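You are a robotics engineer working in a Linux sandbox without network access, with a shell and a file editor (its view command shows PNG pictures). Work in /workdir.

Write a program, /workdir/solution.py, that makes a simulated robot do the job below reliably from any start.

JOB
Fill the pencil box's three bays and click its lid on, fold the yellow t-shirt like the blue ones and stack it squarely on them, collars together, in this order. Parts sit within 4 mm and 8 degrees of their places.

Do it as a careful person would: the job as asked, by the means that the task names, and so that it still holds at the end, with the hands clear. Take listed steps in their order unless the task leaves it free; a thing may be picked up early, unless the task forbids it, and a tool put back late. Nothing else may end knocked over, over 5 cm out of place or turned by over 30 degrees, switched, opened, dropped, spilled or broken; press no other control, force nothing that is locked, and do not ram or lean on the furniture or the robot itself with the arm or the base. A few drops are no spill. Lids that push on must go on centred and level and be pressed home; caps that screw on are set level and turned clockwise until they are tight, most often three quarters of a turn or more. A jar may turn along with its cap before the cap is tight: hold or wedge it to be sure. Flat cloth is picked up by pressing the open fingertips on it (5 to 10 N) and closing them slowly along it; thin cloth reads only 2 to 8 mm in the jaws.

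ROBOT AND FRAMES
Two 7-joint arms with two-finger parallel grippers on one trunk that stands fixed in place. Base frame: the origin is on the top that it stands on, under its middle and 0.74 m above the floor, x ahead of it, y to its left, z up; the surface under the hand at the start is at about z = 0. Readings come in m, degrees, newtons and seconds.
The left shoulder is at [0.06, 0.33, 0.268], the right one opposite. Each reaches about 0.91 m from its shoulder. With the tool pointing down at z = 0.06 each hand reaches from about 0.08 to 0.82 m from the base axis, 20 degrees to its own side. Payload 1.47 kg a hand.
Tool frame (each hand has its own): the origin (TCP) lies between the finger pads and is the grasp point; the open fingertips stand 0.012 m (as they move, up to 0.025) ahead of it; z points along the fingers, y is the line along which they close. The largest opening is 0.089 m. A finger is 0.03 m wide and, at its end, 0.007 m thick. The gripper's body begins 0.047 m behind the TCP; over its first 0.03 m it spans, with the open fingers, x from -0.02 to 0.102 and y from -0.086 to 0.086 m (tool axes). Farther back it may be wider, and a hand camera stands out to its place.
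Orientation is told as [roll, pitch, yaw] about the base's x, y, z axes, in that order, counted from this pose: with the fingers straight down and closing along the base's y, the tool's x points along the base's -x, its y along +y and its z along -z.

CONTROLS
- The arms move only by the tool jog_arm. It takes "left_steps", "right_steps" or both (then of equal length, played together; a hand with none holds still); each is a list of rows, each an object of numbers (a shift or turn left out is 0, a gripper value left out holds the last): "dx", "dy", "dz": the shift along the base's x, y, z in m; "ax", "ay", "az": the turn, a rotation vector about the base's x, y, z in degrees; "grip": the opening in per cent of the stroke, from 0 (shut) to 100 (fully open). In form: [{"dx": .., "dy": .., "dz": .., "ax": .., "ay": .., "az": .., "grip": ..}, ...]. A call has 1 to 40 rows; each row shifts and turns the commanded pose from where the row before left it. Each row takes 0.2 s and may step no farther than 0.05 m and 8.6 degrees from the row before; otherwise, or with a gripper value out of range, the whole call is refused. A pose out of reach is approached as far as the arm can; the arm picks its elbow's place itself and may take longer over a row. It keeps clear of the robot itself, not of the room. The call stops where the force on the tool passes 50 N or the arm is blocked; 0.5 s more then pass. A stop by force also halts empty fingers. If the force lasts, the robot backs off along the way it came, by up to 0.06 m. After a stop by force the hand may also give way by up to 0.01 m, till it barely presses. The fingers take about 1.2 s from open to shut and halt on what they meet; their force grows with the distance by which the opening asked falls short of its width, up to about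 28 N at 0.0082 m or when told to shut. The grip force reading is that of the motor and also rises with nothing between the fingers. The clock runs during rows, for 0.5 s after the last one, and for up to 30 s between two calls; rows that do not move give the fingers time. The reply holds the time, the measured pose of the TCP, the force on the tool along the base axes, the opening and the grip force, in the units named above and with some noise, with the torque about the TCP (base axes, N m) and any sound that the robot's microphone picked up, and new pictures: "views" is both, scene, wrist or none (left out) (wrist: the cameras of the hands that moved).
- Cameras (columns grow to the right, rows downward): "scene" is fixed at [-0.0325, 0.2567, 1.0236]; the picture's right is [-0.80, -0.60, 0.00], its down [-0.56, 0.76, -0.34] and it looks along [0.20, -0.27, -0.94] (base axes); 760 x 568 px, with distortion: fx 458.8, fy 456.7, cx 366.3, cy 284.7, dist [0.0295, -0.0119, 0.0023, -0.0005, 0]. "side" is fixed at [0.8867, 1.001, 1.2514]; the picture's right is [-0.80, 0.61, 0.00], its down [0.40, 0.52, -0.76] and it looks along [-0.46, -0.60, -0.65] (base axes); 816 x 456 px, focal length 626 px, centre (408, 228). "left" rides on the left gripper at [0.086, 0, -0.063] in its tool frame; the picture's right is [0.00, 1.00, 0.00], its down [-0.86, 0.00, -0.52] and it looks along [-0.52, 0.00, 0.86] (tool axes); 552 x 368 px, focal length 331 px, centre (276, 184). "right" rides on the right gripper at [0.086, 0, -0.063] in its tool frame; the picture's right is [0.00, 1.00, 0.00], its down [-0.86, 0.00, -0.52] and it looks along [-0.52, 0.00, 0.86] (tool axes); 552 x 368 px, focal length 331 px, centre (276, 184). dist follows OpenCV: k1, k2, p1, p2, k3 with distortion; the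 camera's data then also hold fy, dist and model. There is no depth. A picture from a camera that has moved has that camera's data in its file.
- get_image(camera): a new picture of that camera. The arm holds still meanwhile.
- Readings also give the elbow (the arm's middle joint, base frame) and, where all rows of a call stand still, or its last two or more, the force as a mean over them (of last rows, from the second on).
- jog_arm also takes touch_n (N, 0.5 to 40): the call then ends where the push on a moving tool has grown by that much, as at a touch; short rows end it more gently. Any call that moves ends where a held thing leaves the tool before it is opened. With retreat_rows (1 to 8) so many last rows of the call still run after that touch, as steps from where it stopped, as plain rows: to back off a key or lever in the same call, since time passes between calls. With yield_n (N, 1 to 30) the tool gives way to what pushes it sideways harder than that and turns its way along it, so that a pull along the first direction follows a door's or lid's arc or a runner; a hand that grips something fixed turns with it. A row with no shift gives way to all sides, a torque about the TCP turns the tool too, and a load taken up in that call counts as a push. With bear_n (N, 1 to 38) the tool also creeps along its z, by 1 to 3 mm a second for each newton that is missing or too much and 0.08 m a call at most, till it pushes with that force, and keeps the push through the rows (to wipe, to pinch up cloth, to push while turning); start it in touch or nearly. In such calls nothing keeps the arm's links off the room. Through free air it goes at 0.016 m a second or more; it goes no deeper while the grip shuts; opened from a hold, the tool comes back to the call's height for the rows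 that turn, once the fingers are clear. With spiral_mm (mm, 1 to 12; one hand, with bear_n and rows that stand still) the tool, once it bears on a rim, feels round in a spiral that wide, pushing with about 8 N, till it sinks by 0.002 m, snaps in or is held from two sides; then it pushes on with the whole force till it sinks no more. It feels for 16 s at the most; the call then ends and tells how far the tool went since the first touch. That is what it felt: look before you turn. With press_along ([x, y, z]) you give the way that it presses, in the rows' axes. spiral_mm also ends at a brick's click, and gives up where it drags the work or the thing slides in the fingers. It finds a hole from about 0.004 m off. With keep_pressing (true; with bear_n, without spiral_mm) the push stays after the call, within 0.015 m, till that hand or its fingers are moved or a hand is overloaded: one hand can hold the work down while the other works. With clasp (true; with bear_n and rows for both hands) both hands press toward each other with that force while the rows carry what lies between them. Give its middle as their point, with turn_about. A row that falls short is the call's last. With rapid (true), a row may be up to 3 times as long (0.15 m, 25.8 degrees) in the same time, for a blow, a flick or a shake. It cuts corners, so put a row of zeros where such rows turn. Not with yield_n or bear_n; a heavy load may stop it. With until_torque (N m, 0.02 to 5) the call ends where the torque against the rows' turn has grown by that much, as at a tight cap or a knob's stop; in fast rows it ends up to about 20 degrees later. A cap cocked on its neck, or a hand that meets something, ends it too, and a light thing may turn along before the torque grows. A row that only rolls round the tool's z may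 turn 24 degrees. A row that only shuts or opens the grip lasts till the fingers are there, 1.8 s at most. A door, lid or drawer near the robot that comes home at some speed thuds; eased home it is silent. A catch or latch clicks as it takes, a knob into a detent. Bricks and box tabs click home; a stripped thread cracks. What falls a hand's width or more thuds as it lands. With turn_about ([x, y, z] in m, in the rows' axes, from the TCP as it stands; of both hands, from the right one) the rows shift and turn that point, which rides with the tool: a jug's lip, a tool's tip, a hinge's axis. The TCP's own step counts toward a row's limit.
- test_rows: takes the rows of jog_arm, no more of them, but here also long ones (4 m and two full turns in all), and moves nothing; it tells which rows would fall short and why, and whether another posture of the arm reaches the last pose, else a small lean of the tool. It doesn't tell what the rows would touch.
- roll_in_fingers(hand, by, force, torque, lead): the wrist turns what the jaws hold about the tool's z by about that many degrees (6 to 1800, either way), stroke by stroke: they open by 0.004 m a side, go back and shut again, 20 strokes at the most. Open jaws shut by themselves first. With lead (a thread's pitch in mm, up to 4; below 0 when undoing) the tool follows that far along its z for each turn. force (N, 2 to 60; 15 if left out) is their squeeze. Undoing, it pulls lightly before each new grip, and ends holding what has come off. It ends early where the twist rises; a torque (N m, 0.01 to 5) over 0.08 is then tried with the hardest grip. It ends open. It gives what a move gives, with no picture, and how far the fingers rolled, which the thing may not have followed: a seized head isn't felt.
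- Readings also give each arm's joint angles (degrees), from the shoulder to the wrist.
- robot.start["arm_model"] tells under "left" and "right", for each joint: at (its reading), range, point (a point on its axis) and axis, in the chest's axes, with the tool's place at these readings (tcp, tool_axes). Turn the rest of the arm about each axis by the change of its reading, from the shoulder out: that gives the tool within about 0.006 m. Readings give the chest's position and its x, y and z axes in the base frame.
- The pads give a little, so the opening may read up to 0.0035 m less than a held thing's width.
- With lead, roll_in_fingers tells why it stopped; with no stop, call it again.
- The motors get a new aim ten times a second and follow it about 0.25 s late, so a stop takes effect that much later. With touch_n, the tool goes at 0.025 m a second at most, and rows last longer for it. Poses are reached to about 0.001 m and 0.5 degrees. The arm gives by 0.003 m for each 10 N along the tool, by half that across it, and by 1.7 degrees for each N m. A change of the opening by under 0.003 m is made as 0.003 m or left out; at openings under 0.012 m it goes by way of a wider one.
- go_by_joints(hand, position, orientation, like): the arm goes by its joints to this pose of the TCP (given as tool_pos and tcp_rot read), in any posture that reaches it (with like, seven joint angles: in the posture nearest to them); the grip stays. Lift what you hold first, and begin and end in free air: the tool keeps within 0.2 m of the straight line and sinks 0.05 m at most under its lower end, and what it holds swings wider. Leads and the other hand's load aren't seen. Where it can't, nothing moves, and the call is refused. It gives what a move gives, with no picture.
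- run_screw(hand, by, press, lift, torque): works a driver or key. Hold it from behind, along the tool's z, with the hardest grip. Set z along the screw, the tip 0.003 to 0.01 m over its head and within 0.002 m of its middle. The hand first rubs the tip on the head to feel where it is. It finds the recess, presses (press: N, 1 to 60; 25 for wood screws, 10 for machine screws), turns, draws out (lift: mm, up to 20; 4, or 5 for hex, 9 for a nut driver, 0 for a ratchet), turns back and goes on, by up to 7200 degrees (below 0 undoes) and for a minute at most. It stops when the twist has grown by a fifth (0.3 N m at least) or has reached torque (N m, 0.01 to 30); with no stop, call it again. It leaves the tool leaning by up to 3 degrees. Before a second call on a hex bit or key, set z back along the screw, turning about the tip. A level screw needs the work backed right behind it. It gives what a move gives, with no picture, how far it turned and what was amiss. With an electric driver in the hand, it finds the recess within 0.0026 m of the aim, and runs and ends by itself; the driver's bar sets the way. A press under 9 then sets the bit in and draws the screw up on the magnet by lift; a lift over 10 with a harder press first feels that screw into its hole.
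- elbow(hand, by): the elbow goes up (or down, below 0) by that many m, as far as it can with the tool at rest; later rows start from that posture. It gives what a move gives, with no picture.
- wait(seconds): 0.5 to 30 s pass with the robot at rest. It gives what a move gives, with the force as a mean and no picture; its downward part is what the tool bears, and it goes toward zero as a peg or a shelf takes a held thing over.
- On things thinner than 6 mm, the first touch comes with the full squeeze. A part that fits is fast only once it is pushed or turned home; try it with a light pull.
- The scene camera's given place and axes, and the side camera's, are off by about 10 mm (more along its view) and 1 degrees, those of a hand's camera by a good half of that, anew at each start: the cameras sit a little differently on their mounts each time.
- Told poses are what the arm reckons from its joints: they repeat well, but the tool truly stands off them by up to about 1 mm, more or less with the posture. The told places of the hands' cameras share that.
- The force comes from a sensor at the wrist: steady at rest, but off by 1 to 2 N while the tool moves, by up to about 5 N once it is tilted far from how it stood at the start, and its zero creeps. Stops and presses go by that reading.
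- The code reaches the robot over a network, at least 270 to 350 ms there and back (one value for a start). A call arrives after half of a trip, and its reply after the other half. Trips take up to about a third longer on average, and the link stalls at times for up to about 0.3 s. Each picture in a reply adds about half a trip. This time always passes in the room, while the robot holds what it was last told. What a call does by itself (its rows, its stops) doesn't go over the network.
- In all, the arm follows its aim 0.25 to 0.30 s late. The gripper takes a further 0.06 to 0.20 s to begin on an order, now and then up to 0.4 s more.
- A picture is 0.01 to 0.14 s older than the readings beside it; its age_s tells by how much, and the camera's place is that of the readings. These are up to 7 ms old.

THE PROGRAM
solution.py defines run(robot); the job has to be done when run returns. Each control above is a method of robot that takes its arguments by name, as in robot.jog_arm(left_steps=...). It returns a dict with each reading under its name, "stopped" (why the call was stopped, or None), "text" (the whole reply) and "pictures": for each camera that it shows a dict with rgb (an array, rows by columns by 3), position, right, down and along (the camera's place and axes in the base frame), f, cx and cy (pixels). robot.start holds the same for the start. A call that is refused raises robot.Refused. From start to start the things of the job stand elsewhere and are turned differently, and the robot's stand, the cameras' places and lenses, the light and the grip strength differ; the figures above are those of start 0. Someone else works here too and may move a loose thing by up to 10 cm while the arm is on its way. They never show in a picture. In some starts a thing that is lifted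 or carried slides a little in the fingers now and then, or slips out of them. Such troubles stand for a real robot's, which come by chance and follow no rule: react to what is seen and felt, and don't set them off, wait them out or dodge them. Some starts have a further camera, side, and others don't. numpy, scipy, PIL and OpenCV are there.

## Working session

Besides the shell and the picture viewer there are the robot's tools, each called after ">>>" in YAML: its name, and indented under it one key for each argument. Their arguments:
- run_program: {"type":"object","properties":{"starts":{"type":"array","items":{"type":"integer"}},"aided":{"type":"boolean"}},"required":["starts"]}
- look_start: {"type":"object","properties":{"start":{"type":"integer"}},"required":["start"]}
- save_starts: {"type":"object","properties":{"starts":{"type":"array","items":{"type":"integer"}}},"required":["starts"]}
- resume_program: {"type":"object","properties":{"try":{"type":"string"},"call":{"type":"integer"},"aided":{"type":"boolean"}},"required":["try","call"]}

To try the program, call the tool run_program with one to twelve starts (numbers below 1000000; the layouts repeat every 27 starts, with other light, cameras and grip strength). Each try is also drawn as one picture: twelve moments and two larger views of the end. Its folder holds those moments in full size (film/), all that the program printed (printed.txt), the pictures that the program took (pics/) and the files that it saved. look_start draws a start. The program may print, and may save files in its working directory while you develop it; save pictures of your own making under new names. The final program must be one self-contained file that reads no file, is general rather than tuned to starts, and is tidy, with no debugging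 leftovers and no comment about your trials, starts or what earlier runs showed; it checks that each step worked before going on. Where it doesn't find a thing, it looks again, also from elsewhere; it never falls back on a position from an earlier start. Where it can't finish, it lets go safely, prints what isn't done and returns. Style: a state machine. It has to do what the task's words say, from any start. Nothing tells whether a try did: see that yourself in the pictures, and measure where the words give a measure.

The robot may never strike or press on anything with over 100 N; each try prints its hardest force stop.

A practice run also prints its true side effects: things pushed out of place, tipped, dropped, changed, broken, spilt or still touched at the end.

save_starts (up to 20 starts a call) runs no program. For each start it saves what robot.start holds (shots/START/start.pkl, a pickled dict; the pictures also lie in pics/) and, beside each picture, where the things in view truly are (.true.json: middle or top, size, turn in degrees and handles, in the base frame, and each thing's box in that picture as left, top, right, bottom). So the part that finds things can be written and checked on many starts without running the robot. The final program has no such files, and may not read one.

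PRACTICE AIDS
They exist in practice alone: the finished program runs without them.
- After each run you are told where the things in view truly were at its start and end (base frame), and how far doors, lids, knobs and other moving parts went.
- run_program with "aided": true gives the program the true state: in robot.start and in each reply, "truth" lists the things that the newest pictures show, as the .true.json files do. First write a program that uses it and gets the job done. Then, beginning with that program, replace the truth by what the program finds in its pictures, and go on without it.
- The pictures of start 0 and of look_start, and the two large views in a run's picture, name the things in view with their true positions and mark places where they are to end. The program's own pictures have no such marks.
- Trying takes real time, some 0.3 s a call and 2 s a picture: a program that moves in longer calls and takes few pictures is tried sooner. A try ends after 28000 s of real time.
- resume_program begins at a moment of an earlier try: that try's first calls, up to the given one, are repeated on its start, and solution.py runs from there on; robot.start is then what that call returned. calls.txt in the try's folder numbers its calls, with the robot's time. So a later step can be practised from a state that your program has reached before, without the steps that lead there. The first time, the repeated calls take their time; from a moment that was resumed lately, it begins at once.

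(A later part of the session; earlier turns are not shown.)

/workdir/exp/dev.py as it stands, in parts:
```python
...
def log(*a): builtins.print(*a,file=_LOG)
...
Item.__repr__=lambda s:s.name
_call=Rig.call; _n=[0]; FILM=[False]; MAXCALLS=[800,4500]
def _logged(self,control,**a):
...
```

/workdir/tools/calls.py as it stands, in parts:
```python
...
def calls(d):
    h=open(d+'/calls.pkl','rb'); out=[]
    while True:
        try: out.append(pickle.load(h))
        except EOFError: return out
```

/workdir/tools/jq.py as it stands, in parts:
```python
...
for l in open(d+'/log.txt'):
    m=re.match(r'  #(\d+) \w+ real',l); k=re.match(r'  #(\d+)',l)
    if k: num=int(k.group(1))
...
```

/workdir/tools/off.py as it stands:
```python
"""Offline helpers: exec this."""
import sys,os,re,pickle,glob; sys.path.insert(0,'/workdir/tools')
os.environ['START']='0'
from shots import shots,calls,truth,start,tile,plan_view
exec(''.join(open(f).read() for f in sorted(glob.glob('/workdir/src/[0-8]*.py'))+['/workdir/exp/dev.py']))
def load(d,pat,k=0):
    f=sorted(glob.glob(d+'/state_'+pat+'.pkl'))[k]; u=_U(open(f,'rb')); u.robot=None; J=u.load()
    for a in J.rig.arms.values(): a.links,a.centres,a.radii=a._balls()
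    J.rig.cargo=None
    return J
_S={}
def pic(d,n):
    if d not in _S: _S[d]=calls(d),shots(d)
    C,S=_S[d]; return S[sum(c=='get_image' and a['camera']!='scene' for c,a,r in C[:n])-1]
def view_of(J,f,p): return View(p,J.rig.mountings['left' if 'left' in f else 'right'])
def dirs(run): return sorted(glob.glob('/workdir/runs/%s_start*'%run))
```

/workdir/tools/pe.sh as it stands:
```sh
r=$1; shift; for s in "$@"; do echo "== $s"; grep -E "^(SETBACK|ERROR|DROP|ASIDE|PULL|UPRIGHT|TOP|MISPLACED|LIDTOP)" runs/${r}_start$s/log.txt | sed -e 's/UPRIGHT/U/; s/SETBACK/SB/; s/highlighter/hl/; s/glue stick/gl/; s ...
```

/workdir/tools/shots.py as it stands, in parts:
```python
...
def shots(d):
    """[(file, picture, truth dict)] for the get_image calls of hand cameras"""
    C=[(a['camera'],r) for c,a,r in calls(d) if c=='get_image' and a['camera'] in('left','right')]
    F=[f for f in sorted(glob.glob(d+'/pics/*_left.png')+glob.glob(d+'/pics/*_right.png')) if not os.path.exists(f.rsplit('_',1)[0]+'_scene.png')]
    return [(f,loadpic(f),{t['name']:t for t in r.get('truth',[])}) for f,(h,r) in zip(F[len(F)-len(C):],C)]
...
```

```bash
cd /workdir; sed -i 's/MAXCALLS=\[800,4500\]/MAXCALLS=[900,7200]/' exp/dev.py; for d in runs/037_*; do echo "== ${d#runs/037_start} $(grep -c . $d/log.txt) $(grep STATE $d/log.txt | awk '{print $2}' | uniq -c | awk '{printf "%s%s ", $2, ($1>1?"*"$1:"")}' | sed 's/survey overview calibrate overview//')"; grep -E "^(SETBACK|ERROR|NOFOLLOW|ONPILE|TUG|PULL|ASIDE)" $d/log.txt | cut -c1-150; grep STRAY $d/log.txt | awk '{printf "%s ", $2}'; grep "STATE find_pile" $d/log.txt | cut -c1-60; done
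```

```text
== 2025 415  fill*4 check_bays cover press find_pile fetch*2 spread smooth*2 fold_sides*3 fold_half line_up*2 stack 
ERROR Traceback (most recent call last):
0.0041 0.0034 STATE find_pile 1 call 180 real 546 t 324.1
== 2027 377  fill*4 check_bays cover press find_pile fetch*2 spread smooth*2 fold_sides*3 fold_half line_up*2 stack inspect 
ONPILE 0.006 (0.003, 0.003, 1.6) [0.226 0.19 ]
0.0078 0.0070 0.0099 STATE find_pile 1 call 159 real 448 t 281.8
== 2028 387  fill*4 check_bays cover press find_pile fetch*2 spread smooth*2 fold_sides*3 fold_half line_up*2 stack 
ERROR Traceback (most recent call last):
0.0067 0.0083 STATE find_pile 1 call 164 real 508 t 296.8
== 2032 373  fill*4 check_bays cover press find_pile fetch*2 spread smooth*2 fold_sides*3 fold_half line_up*2 stack inspect 
ONPILE 0.006 (0.003, 0.003, 1.8) [0.221 0.181]
0.0109 0.0102 0.0074 STATE find_pile 1 call 166 real 462 t 295.0
== 2037 660  fill overview fill overview fill overview fill overview fill overview fill overview fill overview fill*4 check_bays cover press find_pile fetch*2 spread smooth*2 fold_sides*3 fold_half 
SETBACK fill the eraser is not properly in the fingers
ASIDE eraser (0.000, 0.000, 0.0) lean 0
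ASIDE eraser (0.000, 0.000, 0.0) lean 0
ASIDE eraser (0.000, 0.000, 0.0) lean 0
ASIDE eraser (0.000, 0.000, 0.0) lean 0
SETBACK fill the eraser is not properly in the fingers
ASIDE eraser (0.000, -0.012, 90.0) lean 0
ERROR Traceback (most recent call last):
STATE find_pile 1 call 431 real 1321 t 759.7
== 2038 425  fill overview fill*4 check_bays cover press find_pile fetch*2 spread smooth*2 fold_sides*3 fold_half line_up*2 stack inspect 
SETBACK fill the eraser is not properly in the fingers
ONPILE 0.005 (0.003, 0.005, 0.2) [0.22  0.193]
0.0034 0.0052 0.0050 STATE find_pile 1 call 200 real 549 t 348.8
== 2042 471  fill overview fill*4 check_bays cover press find_pile fetch*2 spread smooth*2 fold_sides*4 fold_half line_up*2 stack inspect 
ASIDE eraser (0.000, 0.000, 0.0) lean 0
SETBACK fold_sides a pose was out of reach
ONPILE 0.009 (0.004, -0.000, -2.9) [0.219 0.193]
0.0041 0.0032 0.0050 STATE find_pile 1 call 200 real 609 t 362.6
== 2043 507  fill*4 check_bays cover overview fill check_bays cover overview fill check_bays cover press find_pile fetch*2 spread smooth*2 fold_sides*4 fold_half line_up*2 stack 
SETBACK cover the lid is not properly in the fingers
ASIDE lid (0.000, 0.000, 0.0) lean 0
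NOFOLLOW right 0.19
NOFOLLOW right 0.19
NOFOLLOW right 0.19
NOFOLLOW right 0.19
NOFOLLOW right 0.19
NOFOLLOW right 0.19
NOFOLLOW right 0.19
SETBACK fold_sides the right arm did not come into its posture
ERROR Traceback (most recent call last):
0.0085 0.0076 STATE find_pile 1 call 237 real 697 t 421.3
== 2046 417  fill*4 check_bays cover press find_pile fetch*2 spread smooth*2 fold_sides*3 fold_half line_up*2 stack inspect square_up 
ONPILE 0.019 (0.002, 0.010, 4.7) [0.214 0.182]
TUG [ 0.057 -0.069] [ 0.048 -0.083]
ERROR Traceback (most recent call last):
0.0042 0.0050 0.0035 STATE find_pile 1 call 181 real 555 t 327.0
== 2047 377  fill*4 check_bays cover press find_pile fetch*2 spread smooth*2 fold_sides*3 fold_half line_up*2 stack inspect 
ONPILE 0.008 (0.004, -0.004, -1.7) [0.215 0.206]
0.0070 0.0078 0.0060 STATE find_pile 1 call 166 real 453 t 283.8
== 2048 456  fill overview fill*4 check_bays cover overview fill check_bays cover press find_pile fetch*2 spread smooth*2 fold_sides*3 fold_half line_up*2 stack inspect 
SETBACK fill the eraser is not properly in the fingers
SETBACK cover stopped in row 3 (left hand): the held thing left the tool; the commanded pose is now the measured one
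ONPILE 0.011 (0.002, -0.005, -3.1) [0.216 0.189]
0.0056 0.0041 0.0039 STATE find_pile 1 call 222 real 648 t 393.8
== 2051 376  fill*4 check_bays cover press find_pile fetch*2 spread smooth*2 fold_sides*3 fold_half line_up*2 stack inspect 
ONPILE 0.013 (0.003, -0.005, -4.1) [0.215 0.191]
0.0037 0.0061 0.0077 STATE find_pile 1 call 156 real 466 t 277.7
```

```bash
cd /workdir && rm -f view/a.png; cat tools/ends.py | head -30; python3 tools/stage2.py view/a.png 300 4 ONPILE:0:0.16:0.06 037_start2027 037_start2032 037_start2038 037_start2042 037_start2046 037_start2047 037_start2048 037_start2051 2>&1 | tail -3; bash tools/pe.sh 037 2037 | cut -c1-200 | head -60
```

```text
"""ends.py out size cols run which starts... : last pictures (which: -1,-2 slanted, -3 top)"""
exec(open('/workdir/tools/off.py').read())
out,size,cols,run,which=sys.argv[1:6]; size=int(size); ims=[]
for s in sys.argv[6:]:
    d='/workdir/runs/%s_start%s'%(run,s); J=load(d,'*',-1); S=shots(d); n=open(d+'/log.txt').read().count('SLANT')
    for w in map(int,which.split(',')):
        f,p,_=S[w+2-n] if w==-3 else S[w]; v=view_of(J,f,p); pile=J.laundry.pile
        if w==-3:
            g=grid_points(Place(pile.xy,pile.angle-np.pi/2),0.16,0.32/size)[::-1][:size,:size]; uv=v.project(at_height(g,0.055).reshape(-1,3)).reshape(size,size,2).astype(np.float32)
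            im=cv2.remap(p['rgb'],uv[...,0],uv[...,1],cv2.INTER_CUBIC)
        else:
            c=v.project(at_height(pile.xy,0.045)[None])[0]; k=size/340; im=cv2.warpAffine(p['rgb'],np.array([[k,0,size/2-k*c[0]],[0,k,size/2-k*c[1]]]),(size,size),flags=cv2.INTER_CUBIC)
        im=np.clip(im*(200/np.percentile(im,97)),0,255).astype(np.uint8); cv2.putText(im,s,(3,14),0,0.5,(255,0,0),1); ims.append(im)
cols=int(cols); ims+=[ims[0]*0]*(-len(ims)%cols)
cv2.imwrite(out,np.vstack([np.hstack(ims[i:i+cols]) for i in range(0,len(ims),cols)])[...,::-1])
  File "/workdir/tools/calls.py", line 3, in calls
    h=open(d+'/calls.pkl','rb'); out=[]
FileNotFoundError: [Errno 2] No such file or directory: '/workdir/runs/037_startstart2027/calls.pkl'
== 2037
U er T;TOP 0.0158;SB fill the er nothold;U er F;U er F;TOP 0.0183;ASIDE er  ;U er F;U er F;TOP 0.0153;ASIDE er  ;U er F;U er F;TOP 0.0152;ASIDE er  ;U er F;U er F;TOP 0.0185;ASIDE er  ;U er T;SB fill 
```

```bash
cd /workdir && rm -f view/a.png; python3 tools/stage2.py view/a.png 300 4 ONPILE:0:0.16:0.06 037_2027 037_2032 037_2038 037_2042 037_2046 037_2047 037_2048 037_2051 2>&1 | tail -3; cat src/40_desk.py
```

```text
# ---------------------------------------------------------------- filling and closing the pencil box

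def holding_pose(item, xy, side, lean, bottom):
    """The tool's pose when it holds an item at a point, with the item's underside at the height bottom."""
    drawn_back = np.interp(item.span, [0.035, 0.05, 0.065, 0.089], [-0.001, 0.001, 0.004, 0.011])
    return tip_pose(at_height(xy, bottom + item.grip_height - drawn_back), side, (heading(side) * lean).T)


class Desk:
    """Knows where the school things lie, and moves them."""
    HOVER, CARRY, CANT = 0.075, 0.04, np.radians(38)

    def __init__(self, rig, bench, board):
        self.rig, self.bench, self.board = rig, bench, board
        self.box = self.overview = None
        self.places = {}
        self.hands = []  # those whose cameras are calibrated
        self.seated, self.closed = set(), False
        self.foiled = {}  # the grips that have failed, and where their items lay then
        self.askew = Counter()  # how often each item was seen to lie the wrong way up
        self.holding = None  # the plan of the hand that holds something

    def ground(self, xy, margin=0.0):
        """The height of what things lie on at a point; the board counts as larger by the margin."""
        if self.box and (np.abs(self.box.into(xy)) < BOX_HALF).all():
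            return FLOOR_HEIGHT
        return BOARD.height if BOARD.distance(self.board, xy) < margin else 0.0

    # looking

    def locate(self, view, item, near, within):
        """The place of an item near a point, be it on top of another one, or None. Patches of the shirts don't count."""
        for raised in (0.0, 0.02):
            for place in sightings(view, item, near, within, lambda xy: self.ground(xy) + raised):
                if all(segment_distance(at_height(place.xy, 0.0), a, b) > radius + 0.04 for a, b, radius in self.rig.heaps.values()):
                    return place
        return None

    def tints_bay(self, view, item):
        top = grid_points(bay_of(item, self.box), (item.length / 2, item.width / 2), 0.001)
        return view.sample(view.mask(item.colour), at_height(top, FLOOR_HEIGHT + item.height)).mean() > 0.06

    def is_in_bay(self, item, place, slack=0.0035):
        """Whether an item at a place has its coloured stretch where that belongs in the bay, either way round."""
        band, bay = (np.mean(item.band), 0), bay_of(item, self.box)
        return any(same_place(Place(place.out(band), place.angle), Place(bay.out(np.multiply(band, way)), bay.angle), slack, 3400 * slack)
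                   for way in (1, -1))

    def shows_in_bay(self, view, item):
        """Whether a close picture shows the item in its bay; in glare, some of its colour there has to do."""
        bay = bay_of(item, self.box)
        seen = self.locate(view, item, bay.xy, 0.13)
        self.places[item.name] = seen or bay
        return self.is_in_bay(item, seen) if seen else self.tints_bay(view, item)

    def set_box(self, box):
        """A filled box looks much the same either way round, so it keeps the nearer heading."""
        self.box = Place(box.xy, self.box.angle + wrap(box.angle - self.box.angle, np.pi)) if self.seated else box

    def note(self, view, box, within):
        """Remember the items that a wide picture shows, and the box if it shows; a hidden box goes with its lid. Gives their names."""
        found = {item.name: place for item in ITEMS + [LID] if (place := self.locate(view, item, self.board.xy, within))}
        if box:
            self.set_box(box)
            self.seated -= {item.name for item in ITEMS if item.name in found and not self.is_in_bay(item, found[item.name], 0.015)}
        elif self.closed and LID.name in found:
            self.set_box(found[LID.name])
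        self.places.update(found)
        return set(found) | ({"pencil box"} if box else set())

    def search(self, names):
        """Look over the bench from one place after another till the named things have shown."""
        missing = set(names)
        for offset in ((0, -0.05), (0, -0.18), (0, 0.16), (-0.16, 0), (0.18, -0.05), (0.3, 0.2)):
            try:
                view = look(self.rig, ring(self.board.out(offset), 0.2), 0.45)
            except Refusal:
                continue
            if offset == (0, -0.05) or not self.overview:
                self.overview, self.board = view, find_board(view, self.board.xy) or self.board
            missing -= self.note(view, find_box(view, self.board.xy, 0.34), 0.45)
            if not missing:
                return
        missing -= self.note(self.rig.picture("scene"), None, 0.8)
        if missing:
            raise Setback("nowhere to be seen: " + ", ".join(sorted(missing)))

    def calibrate(self, hand):
        """Find how the hand's camera sits. Only hands for which that works out handle the school things."""
        views, radial = [], angle_of(self.box.xy - self.rig.arms[hand].shoulder[:2])
        for distance, slant, side in ((0.34, 0, -1.6), (0.25, 0.3, -0.5), (0.25, -0.3, 0.6), (0.2, 0, 1.6)):
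            try:
                views.append(look(self.rig, box_outline(self.box), distance, [hand],
                                  slant=heading(radial + np.pi / 2) * slant, side=radial + np.pi + side))
            except Refusal:
                continue
        mounting, agreeing = find_mounting(views or [self.rig.picture(hand)], self.box.xy)
        if agreeing >= 3:
            self.rig.mountings[hand] = mounting
            self.hands.append(hand)

    def close_look(self, hand, item):
        """Find just where an item lies. Gives whether it lies the right way up."""
        old, upright = self.places.pop(item.name), False
        for slant in SLANTS:
            view = look(self.rig, at_height(item.footprint(old), item.height), 0.17 + 0.3 * item.length, [hand], slant=slant)
            if place := self.locate(view, item, old.xy, 0.13):
                self.places.setdefault(item.name, place)
                if upright := is_upright(view, item, place, self.ground(place.xy) + item.height):
                    break
        if item.name not in self.places or not same_place(self.places[item.name], old, 0.045, 180):
            raise Setback("the %s is no longer where it was" % item.name)
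        return upright

    def box_by_filling(self, view):
        """The place of the full box as the three items in it tell it, or None."""
        seen = [self.locate(view, item, self.box.xy, 0.13) for item in ITEMS]
        if not all(seen):
            return None
        angle = self.box.angle + wrap(seen[-1].angle - self.box.angle, np.pi)
        middles = np.array([place.xy - bay_of(item, Place((0, 0), angle)).xy for item, place in zip(ITEMS, seen)])
        return Place(middles.mean(0), angle) if np.ptp(middles, axis=0).max() < 0.006 else None

    def look_at_box(self, hand, slants=SLANTS):
        old, views = self.box, []
        for slant in slants:
            views.append(look(self.rig, box_outline(old), 0.2, [hand], slant=slant))
            unmoved, shares = fit_box(views[-1], old)
            box = unmoved if self.seated and shares.sum() > 8 else find_box(views[-1], old.xy, 0.04)
            if box and np.linalg.norm(box.xy - old.xy) < 0.03:
                self.set_box(box)
                return views[-1]
        for view in views:
            if box := self.box_by_filling(view):
                self.set_box(box)
                return view
        self.search(["pencil box"])
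        raise Setback("the pencil box is no longer where it was")

    def misplaced(self):
        """The names of the items that looks from above don't show in their bays."""
        unproven = ITEMS
        for first in range(len(SLANTS)):
            view = self.look_at_box(self.hands[0], SLANTS[first:] + SLANTS[:first])
            unproven = [item for item in unproven if not self.shows_in_bay(view, item)]
            if not unproven:
                break
        return {item.name for item in unproven}

    # planning

    def plan_move(self, hand, item, target, cant=0.0):
        """A way to take an item from where it lies till the hand is at a place, canted toward that place's y.

        The poses are: over the item, at it, lifted, over the target, at it, and withdrawn.
        The tags hold the camera's side and the tool's lean."""
        source = item.held_at(self.places[item.name])
        flips, leans = (g.ravel() for g in np.meshgrid([0, np.pi], np.linspace(-1, 1, 9) * item.most_lean))
        sides = source.angle + flips
        spots = source.xy - (heading(sides) * leans).T * 0.1
        first = (*holding_pose(item, spots, sides, leans, self.HOVER), 12 * np.abs(leans), np.column_stack([sides, leans]))

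        def at_source(bottom, back):
            return lambda pose, tag: (*holding_pose(item, source.xy - heading(tag[0]) * tag[1] * back, tag[:1], tag[1], bottom),
                                      np.zeros(1), tag[None])

        def over_target(pose, tag):
            turned = target.angle + np.array([0, np.pi])
            positions, axes = holding_pose(item, [target.xy] * 2, turned, tag[1], self.CARRY)
            return positions, turn3(at_height(heading(target.angle) * -cant, 0)) @ axes, 0.1 * np.abs(wrap(turned - tag[0])), [tag] * 2

        stages = [at_source(0.0, 0.0), at_source(self.CARRY, 0.06), over_target,
                  shifted(UP * (0.005 - self.CARRY)), shifted(UP * (self.HOVER - 0.005))]
        with self.rig.narrow_fingers(item.overhang):
            plan = self.rig.plan(hand, first, stages)
            if not plan or plan.cost > 2.2 + 4 * cant:
                plan = self.rig.plan(hand, first, stages, width=40, wild=60) or plan
        return plan

    def best_hand(self, item, target, cant=0.0):
        plans = [plan for hand in self.hands if (plan := self.plan_move(hand, item, target, cant))]
        return min(plans, key=lambda plan: plan.cost).hand if plans else None

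    def others(self, item):
        return [other for other in ITEMS + [LID] if other.name != item.name and other.name in self.places]

    def gaps(self, item, spots):
        """How far spots lie from the box, the robot's posts and all the items but this one."""
        return np.min([LID.distance(self.box, spots)] + [other.distance(self.places[other.name], spots) for other in self.others(item)]
                      + [segment_distance(at_height(spots, 0.0), a, b) - radius for a, b, radius in self.rig.posts()], 0)

    def room(self, item, spots):
        """The same, and how far they lie from the board, the bench's edges and where a post or a heap hinders a hand."""
        along, back = np.moveaxis(self.bench.into(spots), -1, 0)
        tall = [segment_distance(at_height(spots, 0.05), a, b) - radius - 0.07
                for a, b, radius in self.rig.posts() + list(self.rig.heaps.values())]
        return np.min([self.gaps(item, spots), BOARD.distance(self.board, spots), along, back, BENCH[2, 1] - back] + tall, 0)

    def free_places(self, item, cant):
        """Bare, level places for a hand with an item in it, nearest to the box first. A canted hand needs room beside them."""
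        spots, places = grid_points(Place(self.box.xy, self.bench.angle), 0.4, 0.025).reshape(-1, 2), []
        needed = grid_points(Place((0, 0), 0), (item.overhang + 0.018, item.span / 2 + 0.02 * (1 + cant)), 0.01).reshape(-1, 2)
        for angle in self.bench.angle + np.radians([0, 90, 180, 270]):
            free = self.room(item, spots[:, None] + needed @ turn2(angle).T).min(1) > 0
            free &= self.gaps(item, spots + heading(angle + np.pi / 2) * 0.13 * cant) > 0.08 * cant
            places += [Place(spot, angle) for spot in spots[free]]
        places = sorted(places, key=lambda place: np.linalg.norm(place.xy - self.box.xy))[:260]
        return places[::1 + len(places) // 10]

    def outline(self, item):
        return outline_points(item.footprint(self.places[item.name]), 0.005)[0]

    def crowding(self, item):
        """The share of the ground under the fingertips, opened for an item, that other things take up."""
        spots = list(product(np.linspace(-0.015, 0.015, 7), np.outer([1, -1], item.span / 2 + np.array([0.002, 0.006, 0.01])).ravel()))
        return (self.gaps(item, item.held_at(self.places[item.name]).out(spots)) <= 0).mean()

    def is_covered(self):
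        return LID.distance(self.box, self.outline(LID)).min() < 0.003

    def is_foiled(self, item):
        return item in self.foiled and same_place(self.foiled[item], self.places[item.name], 0.008, 10)

    def lies_handy(self, item):
        """Whether an item lies level and clear of other things."""
        middle, outline = self.ground(self.places[item.name].xy), self.outline(item)
        return max(self.ground(point, 0.003) for point in outline) == middle and self.gaps(item, outline).min() > 0 >= self.crowding(item)

    # handling

    def feel_down(self, hand, depth, force=3.0, step=0.0015):
        """Lower the hand till it touches. Gives how far it sank before the touch."""
        height = self.rig.pose(hand)[0][2]
        self.rig.shift(hand, -UP * depth, step, touch_n=force)
        return height - self.rig.pose(hand)[0][2]

    def feel_top(self, hand, highest, force=3.0):
        """The height of what lies under the shut fingertips; they come back up afterwards."""
        rig, start = self.rig, self.rig.pose(hand)
        rig.grip(hand, 0.0)
        rig.shift(hand, UP * (highest + 0.003 - tip_height(rig.pose(hand))))
        self.feel_down(hand, highest - 0.008, force)
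        top = tip_height(rig.pose(hand))
        rig.follow(hand, [start])
        return top

    def lies_down(self, hand, item):
        """Feel whether the item under a hand lies on its bay's floor; if it stands proud, it is first pressed down gently."""
        return any(item.height - 0.002 < self.feel_top(hand, item.height + 0.02, force) - FLOOR_HEIGHT < item.width + 0.002
                   for force in (3.0, 12.0))

    def check_held(self, hand, item):
        if not -0.005 < self.rig.width(hand) - item.span < 0.0035:
            raise Setback("the %s is not properly in the fingers" % item.name)

    def hover(self, plan, item):
        """Bring the hand near an item. Till the fingers hold it, this grip counts as one that fails."""
        self.rig.take_up([plan])
        self.foiled[item] = self.places[item.name]
        self.rig.settle_on(plan.hand, plan.poses[0])

    def pick(self, plan, item, bottom, play, least_bite):
        """Take up an item whose underside is at the height bottom, and carry it over its target."""
        rig, hand, bite = self.rig, plan.hand, item.height - item.grip_height
        rig.grip(hand, item.span + play)
        rig.settle_on(hand, raised(plan.poses[1], bottom + bite + 0.012))
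        if self.feel_down(hand, bite + 0.012, 4.0, 0.003) < least_bite + 0.012:
            raise Setback("something is in the way of the fingers at the %s" % item.name)
        self.holding = plan
        rig.jog({hand: [grip_row(item.span - 0.001), grip_row(0.0), {}]})
        self.check_held(hand, item)
        unhindered(rig.follow(hand, [raised(plan.poses[1], max(bottom + 0.005, 0.03)), plan.poses[2]], 0.015))
        stopped = rig.follow(hand, [plan.poses[3]], 0.021)["stopped"]
        self.check_held(hand, item)
        if stopped:
            rig.unreached[hand].append(plan.postures[0])
            raise Setback(stopped)
        self.foiled.clear()

    def let_go(self, plan, item):
        """Open the fingers and go up. A canted hand only loosens them as it sweeps on, so that the upper one tips the item over."""
        rig, hand, closing = self.rig, plan.hand, plan.poses[-1][1][:, 1]
        self.holding = None
        if abs(closing[2]) < 0.1:
            rig.jog({hand: [{"dz": 0.0007}, grip_row(item.span + 0.006), {}]})
        else:
            rig.shift(hand, at_height(closing * closing[2] * -0.08, 0.002), 0.004, opening=rig.width(hand) + 0.0035)
        rig.shift(hand, UP * (plan.poses[-1][0][2] - rig.pose(hand)[0][2]), 0.02)

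    def set_down(self):
        """Put what a hand still holds back where it was taken."""
        plan, self.holding = self.holding, None
        if plan and self.rig.width(plan.hand) > 0.005:
            position, axes = self.rig.pose(plan.hand)
            if np.linalg.norm((position - plan.poses[1][0])[:2]) > 0.02:
                self.rig.follow(plan.hand, [(at_height(position, plan.poses[2][0][2]), axes), raised(plan.poses[1], self.CARRY)], 0.02)
            self.feel_down(plan.hand, tip_height(self.rig.pose(plan.hand)), 3.0, 0.004)
            self.rig.grip(plan.hand, self.rig.width(plan.hand) + 0.008)

    def make_room(self, item):
        """Lay an item aside, or else what it lies against; on the bare table it can also be drawn away."""
        outline = self.outline(item)
        neighbours = [other for other in self.others(item)
                      if other.name not in self.seated and other.distance(self.places[other.name], outline).min() < 0.02]
        if any(self.lay_aside(thing) for thing in [item] + neighbours):
            return
        self.foiled.clear()
        if self.ground(self.places[item.name].xy):
            raise Setback("no hand can take the %s" % item.name)
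        self.pull_away(item)

    def pull_away(self, item):
        """With the shut fingertips on an item, draw it to where it has more room."""
        place, outline = self.places[item.name], self.outline(item)

        def merit(shift):
            swept = outline + np.outer([0.25, 0.5, 0.75, 1], shift)[:, None]
            overlap = np.minimum(self.gaps(item, swept), BOARD.distance(self.board, swept))
            return np.minimum(self.room(item, swept), 0.03).sum() + 20 * np.minimum(overlap, 0).sum()

        way = max(heading(place.angle + np.radians(np.arange(0, 360, 15))).T * 0.045, key=merit)
        start = place.out((unit(way) @ heading(place.angle) * item.length / 3, 0))
        stroke = Stroke(start, place.angle, [(start + way, item.height, 0.0, None)], 1.3, height=item.height)
        with self.rig.narrow_fingers(0.0):
            action = Action(self.rig, [stroke]).approach()
        action.descend(0.0, [0.03])
        self.feel_down(action.hands[0], 0.034, 2.0, 0.003)
        action.slide(2.5, 0.008)

    def lay_aside(self, item):
        """Put an item on a bare place with one of the three grips that have most room. False if none of them is left to try."""
        grips = sorted(item.grips[1:-2], key=self.crowding) + item.grips[-2:]
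        return sum(map(self.is_foiled, grips)) < 3 and any(self.take_aside(grip) for grip in grips if not self.is_foiled(grip))

    def take_aside(self, item, cant=0.0):
        """Take an item to the nearest bare place to which a hand can bring it. False if there is none."""
        for target in self.free_places(item, cant):
            if hand := self.best_hand(item, target, cant):
                self.foiled[item] = self.places[item.name]
                self.close_look(hand, item)
                if plan := self.plan_move(hand, item, target, cant):
                    self.move_by_feel(plan, item)
                return True
        return False

    def move_by_feel(self, plan, item):
        self.hover(plan, item)
        unhindered(self.rig.follow(plan.hand, [raised(plan.poses[1], item.height + 0.04)], opening=0.0))
        self.pick(plan, item, max(self.feel_top(plan.hand, item.height + 0.036) - item.height - 0.002, 0), 0.012, 0.004)
        del self.places[item.name]
        self.feel_down(plan.hand, self.CARRY + 0.01, 3.0, 0.002)
        self.let_go(plan, item)

    def lower_into_box(self, plan, item):
        """Lower the held item past the box's rims, feeling round a little where it catches on them."""
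        for offset in ((0, 0), (0, 1.4), (0, -1.4), (1.6, 0), (-1.6, 0), (0, 2.8), (0, -2.8), (3.4, 0), (-3.4, 0), *SQUARE * 2):
            position, axes = raised(plan.poses[4], RIM_HEIGHT + 0.01)
            self.rig.settle_on(plan.hand, (position + at_height(turn2(self.box.angle) @ offset / 1000, 0.0), axes))
            self.check_held(plan.hand, item)
            if (depth := self.feel_down(plan.hand, 0.0255, 3.0, 0.001)) > 0.0172:
                return True
            self.rig.shift(plan.hand, UP * depth)
        return False

    def put_on_box(self, item):
        """Take an item to its place in or on the box and let go of it there. Gives the hand, which stays over it.

        An item that can't be taken squarely as it lies is only brought to a better place or rolled over; that gives None."""
        hand = None if self.is_foiled(item) else self.best_hand(item, bay_of(item, self.box))
        if not hand:
            return self.make_room(item)
        self.foiled[item] = self.places[item.name]
        upright = self.close_look(hand, item)
        self.look_at_box(hand)
        place, bay = self.places[item.name], bay_of(item, self.box)
        self.askew[item] += not upright
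        plan = self.plan_move(hand, item, bay)
        is_home = item is not LID and self.is_in_bay(item, place, 0.005) and (upright or self.askew[item] > 1)
        if not plan or not (is_home or self.lies_handy(item)):
            return self.make_room(item)
        if not upright and not is_home and self.askew[item] < 8 and self.take_aside(item, self.CANT):
            return None
        self.hover(plan, item)
        if is_home:
            unhindered(self.rig.follow(hand, [raised(plan.poses[1], self.HOVER)]))
            return hand
        if not same_place(self.locate(self.rig.picture(hand), item, place.xy, 0.13) or place, place, 0.006, 12):
            raise Setback("the %s is no longer where it was" % item.name)
        self.pick(plan, item, self.ground(place.xy), 0.008, item.height - item.grip_height - 0.002)
        if not self.lower_into_box(plan, item):
            self.rig.follow(hand, [plan.poses[3], plan.poses[2]], 0.02)
            raise Setback("the %s did not go into its place" % item.name)
        self.places[item.name] = bay
        self.let_go(plan, item)
        return hand

    def press_lid(self, along):
        """Press on the lid with shut fingertips. Gives the height of its top afterwards."""
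        rig = self.rig
        action = Action(rig, [Stroke(self.box.out((along, 0)), self.box.angle, [], 1.5, height=CLOSED_HEIGHT)])
        action.approach().descend(0.0, [0.014])
        hand = action.hands[0]
        if self.feel_down(hand, 0.022, 3.0, 0.002) > 0.02:
            raise Setback("the lid is no longer where it was")
        action.jog([{}] * 10, bear_n=30, press_along=DOWN)
        rig.shift(hand, UP * (CLOSED_HEIGHT + 0.01 - tip_height(rig.pose(hand))))
        self.feel_down(hand, 0.016, 2.0, 0.001)
        top = tip_height(rig.pose(hand))
        action.withdraw(action.last)
        return top
```

View /workdir/view/a.png

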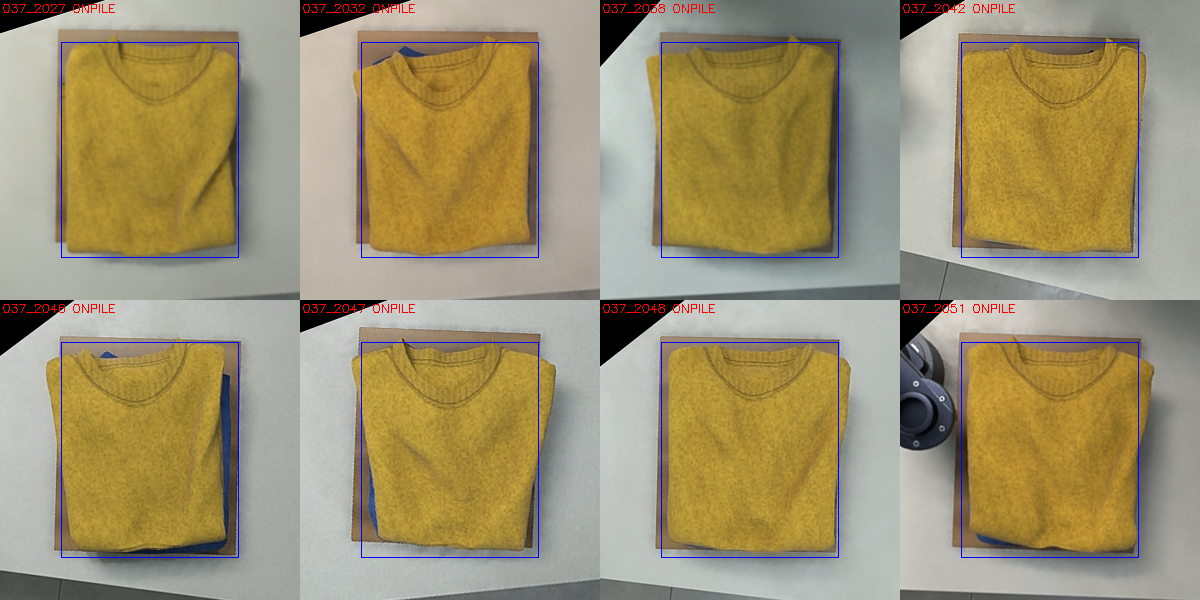

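```bash
cd /workdir && cat src/34_items.py src/05_things.py; grep -vE "^  #.*(go_by_joints|get_image)" runs/037_start2037/log.txt | sed -n '/STATE fill 1/,/STATE fill 3/p' | cut -c1-150 | head -60
```

```text
# ---------------------------------------------------------------- finding the school things

def end_contrast(view, item, band, z):
    """How well the item's plain ends stand out from the ground beside them, if its coloured band lies at this place."""
    score = 0.0
    for x in item.ends:
        patches = [grid_points(Place(band.out((x - np.mean(item.band), y)), band.angle), 0.002, 0.001)
                   for y in (0, 0.015, -0.015)]
        end, *sides = (np.log(view.sample(view.balanced, at_height(patch, z)).mean((0, 1)) + 0.05) for patch in patches)
        score += np.linalg.norm(sides - end, axis=1).min()
    return score


def sightings(view, item, near, within, ground):
    """The places near a point at which the picture shows something like the item, biggest first.

    ground gives the height of what the item lies on at a point."""
    step = 0.0004 if within < 0.15 else 0.0015
    z = ground(near) + item.height * 0.75
    for points in view.blobs(item.colour, z, near, within, step):
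        if not 0.4 < len(points) * step ** 2 / np.ptp(item.band) / item.width < 3.2:
            continue
        angle = rectangle(points)[0].angle
        fits = []
        for turn in np.radians([0, 90, 180, 270]):
            seen, size = extents(points, angle + turn)
            place = Place(seen.xy, seen.angle)
            for _ in range(3):
                outline = item.coloured_outline(place, ground(place.xy), view.position)
                expected, expected_size = extents(view.on_plane(view.project(outline), z), place.angle, 0)
                place = Place(place.xy + seen.xy - expected.xy, place.angle)
            misfit = np.abs(size - expected_size).max()
            fits.append((end_contrast(view, item, seen, z) - 25 * misfit, misfit, place))
        _, misfit, place = max(fits, key=lambda fit: fit[0])
        if misfit < 0.004 + 0.012 * view.position[2] + 0.03 * item.length:
            yield place


def is_upright(view, item, place, top):
    """Whether an item that has lettering on its top shows it."""
    strip = grid_points(Place(place.out((np.mean(item.band), 0)), place.angle), (0.36 * np.ptp(item.band), 0.002), 0.0005)
    colours = np.log(view.sample(view.balanced, at_height(strip, top)) + 0.3)
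    return item not in (ERASER, HIGHLIGHTER) or (colours - ndimage.gaussian_filter1d(colours, 10, axis=1)).std((0, 1)).max() > 0.033


def box_outline(box):
    return at_height(LID.footprint(box), RIM_HEIGHT)


def bay_of(item, box):
    if item is LID:
        return box
    return Place(box.out(bay_corners(BAYS[item.name]).mean(0)), box.angle)


def same_place(first, second, distance, degrees):
    return (np.linalg.norm(first.xy - second.xy) < distance
            and abs(wrap(first.angle - second.angle, np.pi)) < np.radians(degrees))


# ---------------------------------------------------------------- the things of the job

class Item:
    """A rigid thing: its size, the stretch along it that has its colour, the middles of its plain ends, and how it is held."""

    def __init__(self, name, colour, size, band, ends, grip_height, rounding=0.001):
        self.name, self.colour, self.band, self.ends, self.grip_height = name, colour, band, ends, grip_height
        (self.length, self.width, self.height), self.rounding = size, rounding
        self.span, self.overhang, self.hold, self.most_lean = self.width, self.length / 2, Place((0, 0), 0), np.radians(27)
        self.grips = [self, *self.awkward_grips()]

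    def awkward_grips(self):
        """The same item as it may be held in a tight corner: low and with a steep lean; the last two only just catch an end."""
        across = [(self.width, self.length * (0.5 + abs(f)), Place((self.length * f, 0), 0)) for f in (0, 0.36, -0.36)]
        by_ends = [(self.length, self.width / 2 + abs(y), Place((0, y), np.pi / 2)) for y in (0, 0.012, -0.012)]
        by_tips = [(self.width, self.length + 0.008, Place((way * (self.length / 2 + 0.008), 0), 0)) for way in (1, -1)]
        for way in across + by_ends * (self.length < 0.08) + by_tips:
            twin = copy(self)
            twin.span, twin.overhang, twin.hold, twin.most_lean, twin.grip_height = *way, np.radians(53), 0.003
            yield twin

    def held_at(self, place):
        """Where the hand holds the item if that lies at a place, headed along the fingers' flats."""
        return Place(place.out(self.hold.xy), place.angle + self.hold.angle)

    def footprint(self, place):
        return place.out(SQUARE * [self.length / 2, self.width / 2])

    def distance(self, place, points):
        """How far points lie outside the item's footprint; below zero inside it."""
        beyond = np.abs(place.into(points)) - [self.length / 2, self.width / 2]
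        return np.linalg.norm(np.maximum(beyond, 0), axis=-1) + np.minimum(beyond.max(-1), 0)

    def coloured_outline(self, place, ground, eye):
        """Points round both ends of the coloured stretch, as far as they face the eye."""
        normals = heading(np.radians(np.arange(2.5, 360, 5))).T
        core = np.array([self.width, self.height]) / 2 - self.rounding
        section = np.sign(normals) * core + normals * self.rounding + (0, ground + self.height / 2)
        along, across = place.into(eye)
        facing = (((across, eye[2]) - section) * normals).sum(1) > 0
        points = np.array([(x, *point) for x in self.band
                           for point in section[facing | (abs(x) >= self.length / 2 and along / x > 1)]])
        return at_height(place.out(points[:, :2]), points[:, 2])


ERASER = Item("eraser", "green", (0.042, 0.019, 0.016), (-0.012, 0.012), [-0.0165, 0.0165], 0.009)
GLUE = Item("glue stick", "glue", (0.075, 0.019, 0.019), (-0.0375, 0.0155), [0.027], 0.0062, 0.0095)
HIGHLIGHTER = Item("highlighter", "pink", (0.122, 0.019, 0.016), (-0.061, 0.0255), [0.044], 0.0098)
ITEMS = [ERASER, GLUE, HIGHLIGHTER]
LID = Item("lid", "teal", (0.141, 0.058, 0.026), (-0.0705, 0.0705), [], 0.011)
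BOARD = Item("board", "wood", (0.17, 0.17, 0.006), (-0.085, 0.085), [], 0.003)

# The pencil box in its own frame: its heights, and each bay as (least x, least y, greatest x, greatest y).
RIM_HEIGHT, FLOOR_HEIGHT, CLOSED_HEIGHT = 0.014, 0.003, 0.029
BOX_HALF = np.array([0.0675, 0.0262])
BAYS = {"highlighter": (-0.0628, 0.0016, 0.0628, 0.0224), "eraser": (0.0184, -0.0224, 0.0628, -0.0016),
        "glue stick": (-0.0628, -0.0224, 0.0143, -0.0016)}
STATE fill 1 call 37 real 106 t 59.8
  #39 jog_arm real 2.3 (114) t=65.5  ('l', [0.0889, 0.5028, 0.1029], [0.2, 0.0, -0.1], 0.0888)
UPRIGHT eraser True
  #43 jog_arm real 2.1 (128) t=76.5  ('l', [0.1905, 0.4541, 0.1058], [0.4, 0.2, -0.1], 0.0888)
  #44 jog_arm real 1.3 (129) t=77.6  ('l', [0.1903, 0.454, 0.1057], [0.3, 0.1, -0.1], 0.0888)
  #45 jog_arm real 1.1 (130) t=78.7  ('l', [0.1911, 0.4546, 0.1059], [0.3, -0.2, -0.1], 0.0888)
  #46 jog_arm real 1.8 (132) t=80.4  ('l', [0.1207, 0.4587, 0.0866], [0.1, 0.0, -0.5], 0.032)
  #47 jog_arm real 1.1 (133) t=81.5  ('l', [0.1208, 0.4585, 0.0864], [0.1, -0.2, -0.2], 0.0)
  #48 jog_arm real 2.0 (135) t=82.6  ('l', [0.1214, 0.459, 0.0833], [0.2, 0.0, 0.2], 0.0)
  #49 jog_arm real 7.8 (143) t=89.1 stopped in row 28 (left hand): the force on the tool changed by as much as was asked; the  ('l', [0.1211, 0.459, 0
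  #50 jog_arm real 2.3 (145) t=90.2  ('l', [0.1205, 0.459, 0.086], [0.1, 0.1, -0.2], 0.0)
TOP 0.0158
  #51 jog_arm real 2.0 (147) t=91.9  ('l', [0.1207, 0.4583, 0.0868], [0.0, 0.2, 0.1], 0.0308)
  #52 jog_arm real 1.1 (148) t=93.0  ('l', [0.1208, 0.4586, 0.056], [0.2, -0.1, 0.0], 0.0308)
  #53 jog_arm real 0.9 (149) t=94.0  ('l', [0.1208, 0.4587, 0.0559], [0.3, 0.0, 0.1], 0.0308)
  #54 jog_arm real 1.1 (150) t=95.1  ('l', [0.1212, 0.4584, 0.0555], [0.3, 0.0, 0.2], 0.0308)
  #55 jog_arm real 3.8 (154) t=97.8  ('l', [0.1216, 0.4584, 0.0298], [0.2, -0.1, 0.1], 0.0308)
  #56 jog_arm real 2.8 (157) t=99.9  ('l', [0.1216, 0.4585, 0.0299], [0.0, -0.2, 0.5], 0.0179)
  #57 jog_arm real 3.3 (160) t=102.0  ('l', [0.1625, 0.4562, 0.0709], [0.3, -0.1, -0.3], 0.0179)
  #58 jog_arm real 4.0 (164) t=104.2 stopped in row 6 (left hand): the held thing left the tool; the commanded pose is now the  ('l', [0.2063, 0.5295,
SETBACK fill the eraser is not properly in the fingers
  #59 jog_arm real 1.6 (165) t=105.9  ('l', [0.2063, 0.5295, 0.071], [0.3, -0.4, 0.0], 0.0248)
  #60 jog_arm real 1.3 (167) t=107.4  ('l', [0.2063, 0.5291, 0.1137], [0.3, -0.2, 0.1], 0.0248)
STATE overview 3 call 60 real 167 t 107.4
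  #62 jog_arm real 1.7 (172) t=111.8  ('l', [0.3689, 0.3776, 0.4081], [0.4, 0.1, 0.2], 0.0888)
BOARD (0.352, 0.339, -140.5)
BENCH [0.694 0.26 ] -134.3
STATE fill 2 call 63 real 174 t 111.8
  #65 jog_arm real 3.4 (183) t=117.0  ('l', [0.2224, 0.546, 0.1025], [0.4, -0.1, 0.1], 0.0888)
  #68 jog_arm real 1.8 (191) t=120.8  ('l', [0.2549, 0.529, 0.0814], [0.2, 0.0, -0.1], 0.0888)
  #71 jog_arm real 3.1 (200) t=125.1  ('l', [0.2086, 0.5152, 0.1102], [0.2, 0.0, 0.1], 0.0888)
UPRIGHT eraser False
  #74 jog_arm real 1.0 (206) t=128.6  ('l', [0.2994, 0.45, 0.1182], [0.2, 0.0, 0.1], 0.0888)
  #77 jog_arm real 2.3 (213) t=132.6  ('l', [0.2227, 0.4971, 0.1026], [0.3, 0.1, 0.2], 0.0888)
  #80 jog_arm real 1.1 (218) t=135.8  ('l', [0.233, 0.4867, 0.0934], [0.1, 0.1, 0.4], 0.0888)
  #83 jog_arm real 2.3 (224) t=139.6  ('l', [0.216, 0.4914, 0.1033], [0.2, 0.1, 0.0], 0.0888)
UPRIGHT eraser False
  #86 jog_arm real 1.7 (230) t=143.0  ('l', [0.1804, 0.5219, 0.1091], [0.4, 0.1, 0.0], 0.0888)
  #87 jog_arm real 1.2 (231) t=144.1  ('l', [0.1801, 0.521, 0.1091], [0.3, 0.0, 0.0], 0.0888)
  #88 jog_arm real 1.4 (232) t=145.2  ('l', [0.1802, 0.521, 0.1091], [0.3, -0.1, 0.2], 0.0888)
  #89 jog_arm real 2.1 (234) t=146.8  ('l', [0.1802, 0.5211, 0.0898], [0.3, 0.3, 0.3], 0.0096)
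  #90 jog_arm real 2.5 (237) t=147.9  ('l', [0.1799, 0.5208, 0.0894], [0.5, 0.1, 0.0], 0.0)
  #91 jog_arm real 1.5 (238) t=149.0  ('l', [0.1798, 0.5205, 0.0802], [0.4, 0.4, 0.2], 0.0)
  #92 jog_arm real 7.9 (246) t=155.1 stopped in row 26 (left hand): the force on the tool changed by as much as was asked; the  ('l', [0.18, 0.5208, 0
  #93 jog_arm real 3.9 (250) t=156.4  ('l', [0.1805, 0.5212, 0.0902], [0.2, -0.2, -0.1], 0.0)
TOP 0.0183
  #94 jog_arm real 1.6 (252) t=158.1  ('l', [0.1802, 0.5203, 0.0904], [0.4, -0.1, 0.0], 0.0308)
  #95 jog_arm real 2.0 (254) t=159.2  ('l', [0.1802, 0.5228, 0.0536], [0.3, 0.0, 0.4], 0.0308)
  #96 jog_arm real 1.4 (255) t=160.3  ('l', [0.1798, 0.521, 0.0528], [0.3, 0.2, 0.1], 0.0308)
  #97 jog_arm real 1.7 (257) t=161.4  ('l', [0.1798, 0.521, 0.0528], [0.4, 0.0, 0.0], 0.0308)
  #98 jog_arm real 2.9 (260) t=163.7  ('l', [0.1805, 0.5207, 0.034], [0.2, -0.2, 0.1], 0.0308)
  #99 jog_arm real 4.5 (265) t=166.0  ('l', [0.1806, 0.5208, 0.0341], [0.5, -0.1, 0.1], 0.0148)
  #100 jog_arm real 2.8 (267) t=167.4  ('l', [0.1794, 0.5208, 0.0744], [0.4, 0.1, -0.2], 0.0148)
  #101 jog_arm real 9.1 (277) t=172.3  ('l', [0.3441, 0.5648, 0.074], [0.8, 0.2, -0.1], 0.0148)
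  #102 jog_arm real 10.7 (287) t=177.8 stopped in row 23 (left hand): the force on the tool changed by as much as was asked; the  ('l', [0.344, 0.5653
  #103 jog_arm real 4.0 (291) t=180.7  ('l', [0.3715, 0.5377, 0.0339], [0.2, 0.1, 0.2], 0.0175)
  #104 jog_arm real 1.9 (293) t=182.4  ('l', [0.3718, 0.5375, 0.1085], [0.3, 0.0, 0.0], 0.0175)
ASIDE eraser (0.000, 0.000, 0.0) lean 0
STATE overview 4 call 104 real 293 t 182.4
  #106 jog_arm real 2.0 (300) t=187.7  ('l', [0.3693, 0.3771, 0.4075], [0.4, 0.0, 0.1], 0.0884)
```

```bash
cd /workdir && cat > /tmp/v1.py <<'EOF'
exec(open('/workdir/tools/off.py').read())
d='/workdir/runs/037_start2037'; S=shots(d); n=0; ims=[]
J=load(d,'*_fill',0)
C=calls(d); k=0; last=None
for l in open(d+'/log.txt'):
    if re.match(r'  #(\d+) \w+ real',l):
        c,a,r=C[k]; k+=1
        if c=='get_image' and a['camera']!='scene': n+=1; last=l.split()[0]
    if l.startswith('UPRIGHT eraser'):
        f,p,_=S[n-1]; im=p['rgb'][84:284,176:376].copy(); im=np.clip(im*(220/np.percentile(im,98)),0,255).astype(np.uint8)
        cv2.putText(im,last+l.split()[-1],(3,14),0,0.5,(255,0,0),1); ims.append(im)
cols=7; ims+=[ims[0]*0]*(-len(ims)%cols)
cv2.imwrite('/workdir/view/a.png',np.vstack([np.hstack(ims[i:i+cols]) for i in range(0,len(ims),cols)])[...,::-1])
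EOF
rm -f view/a.png; python3 /tmp/v1.py
```

```text
(no output)
```

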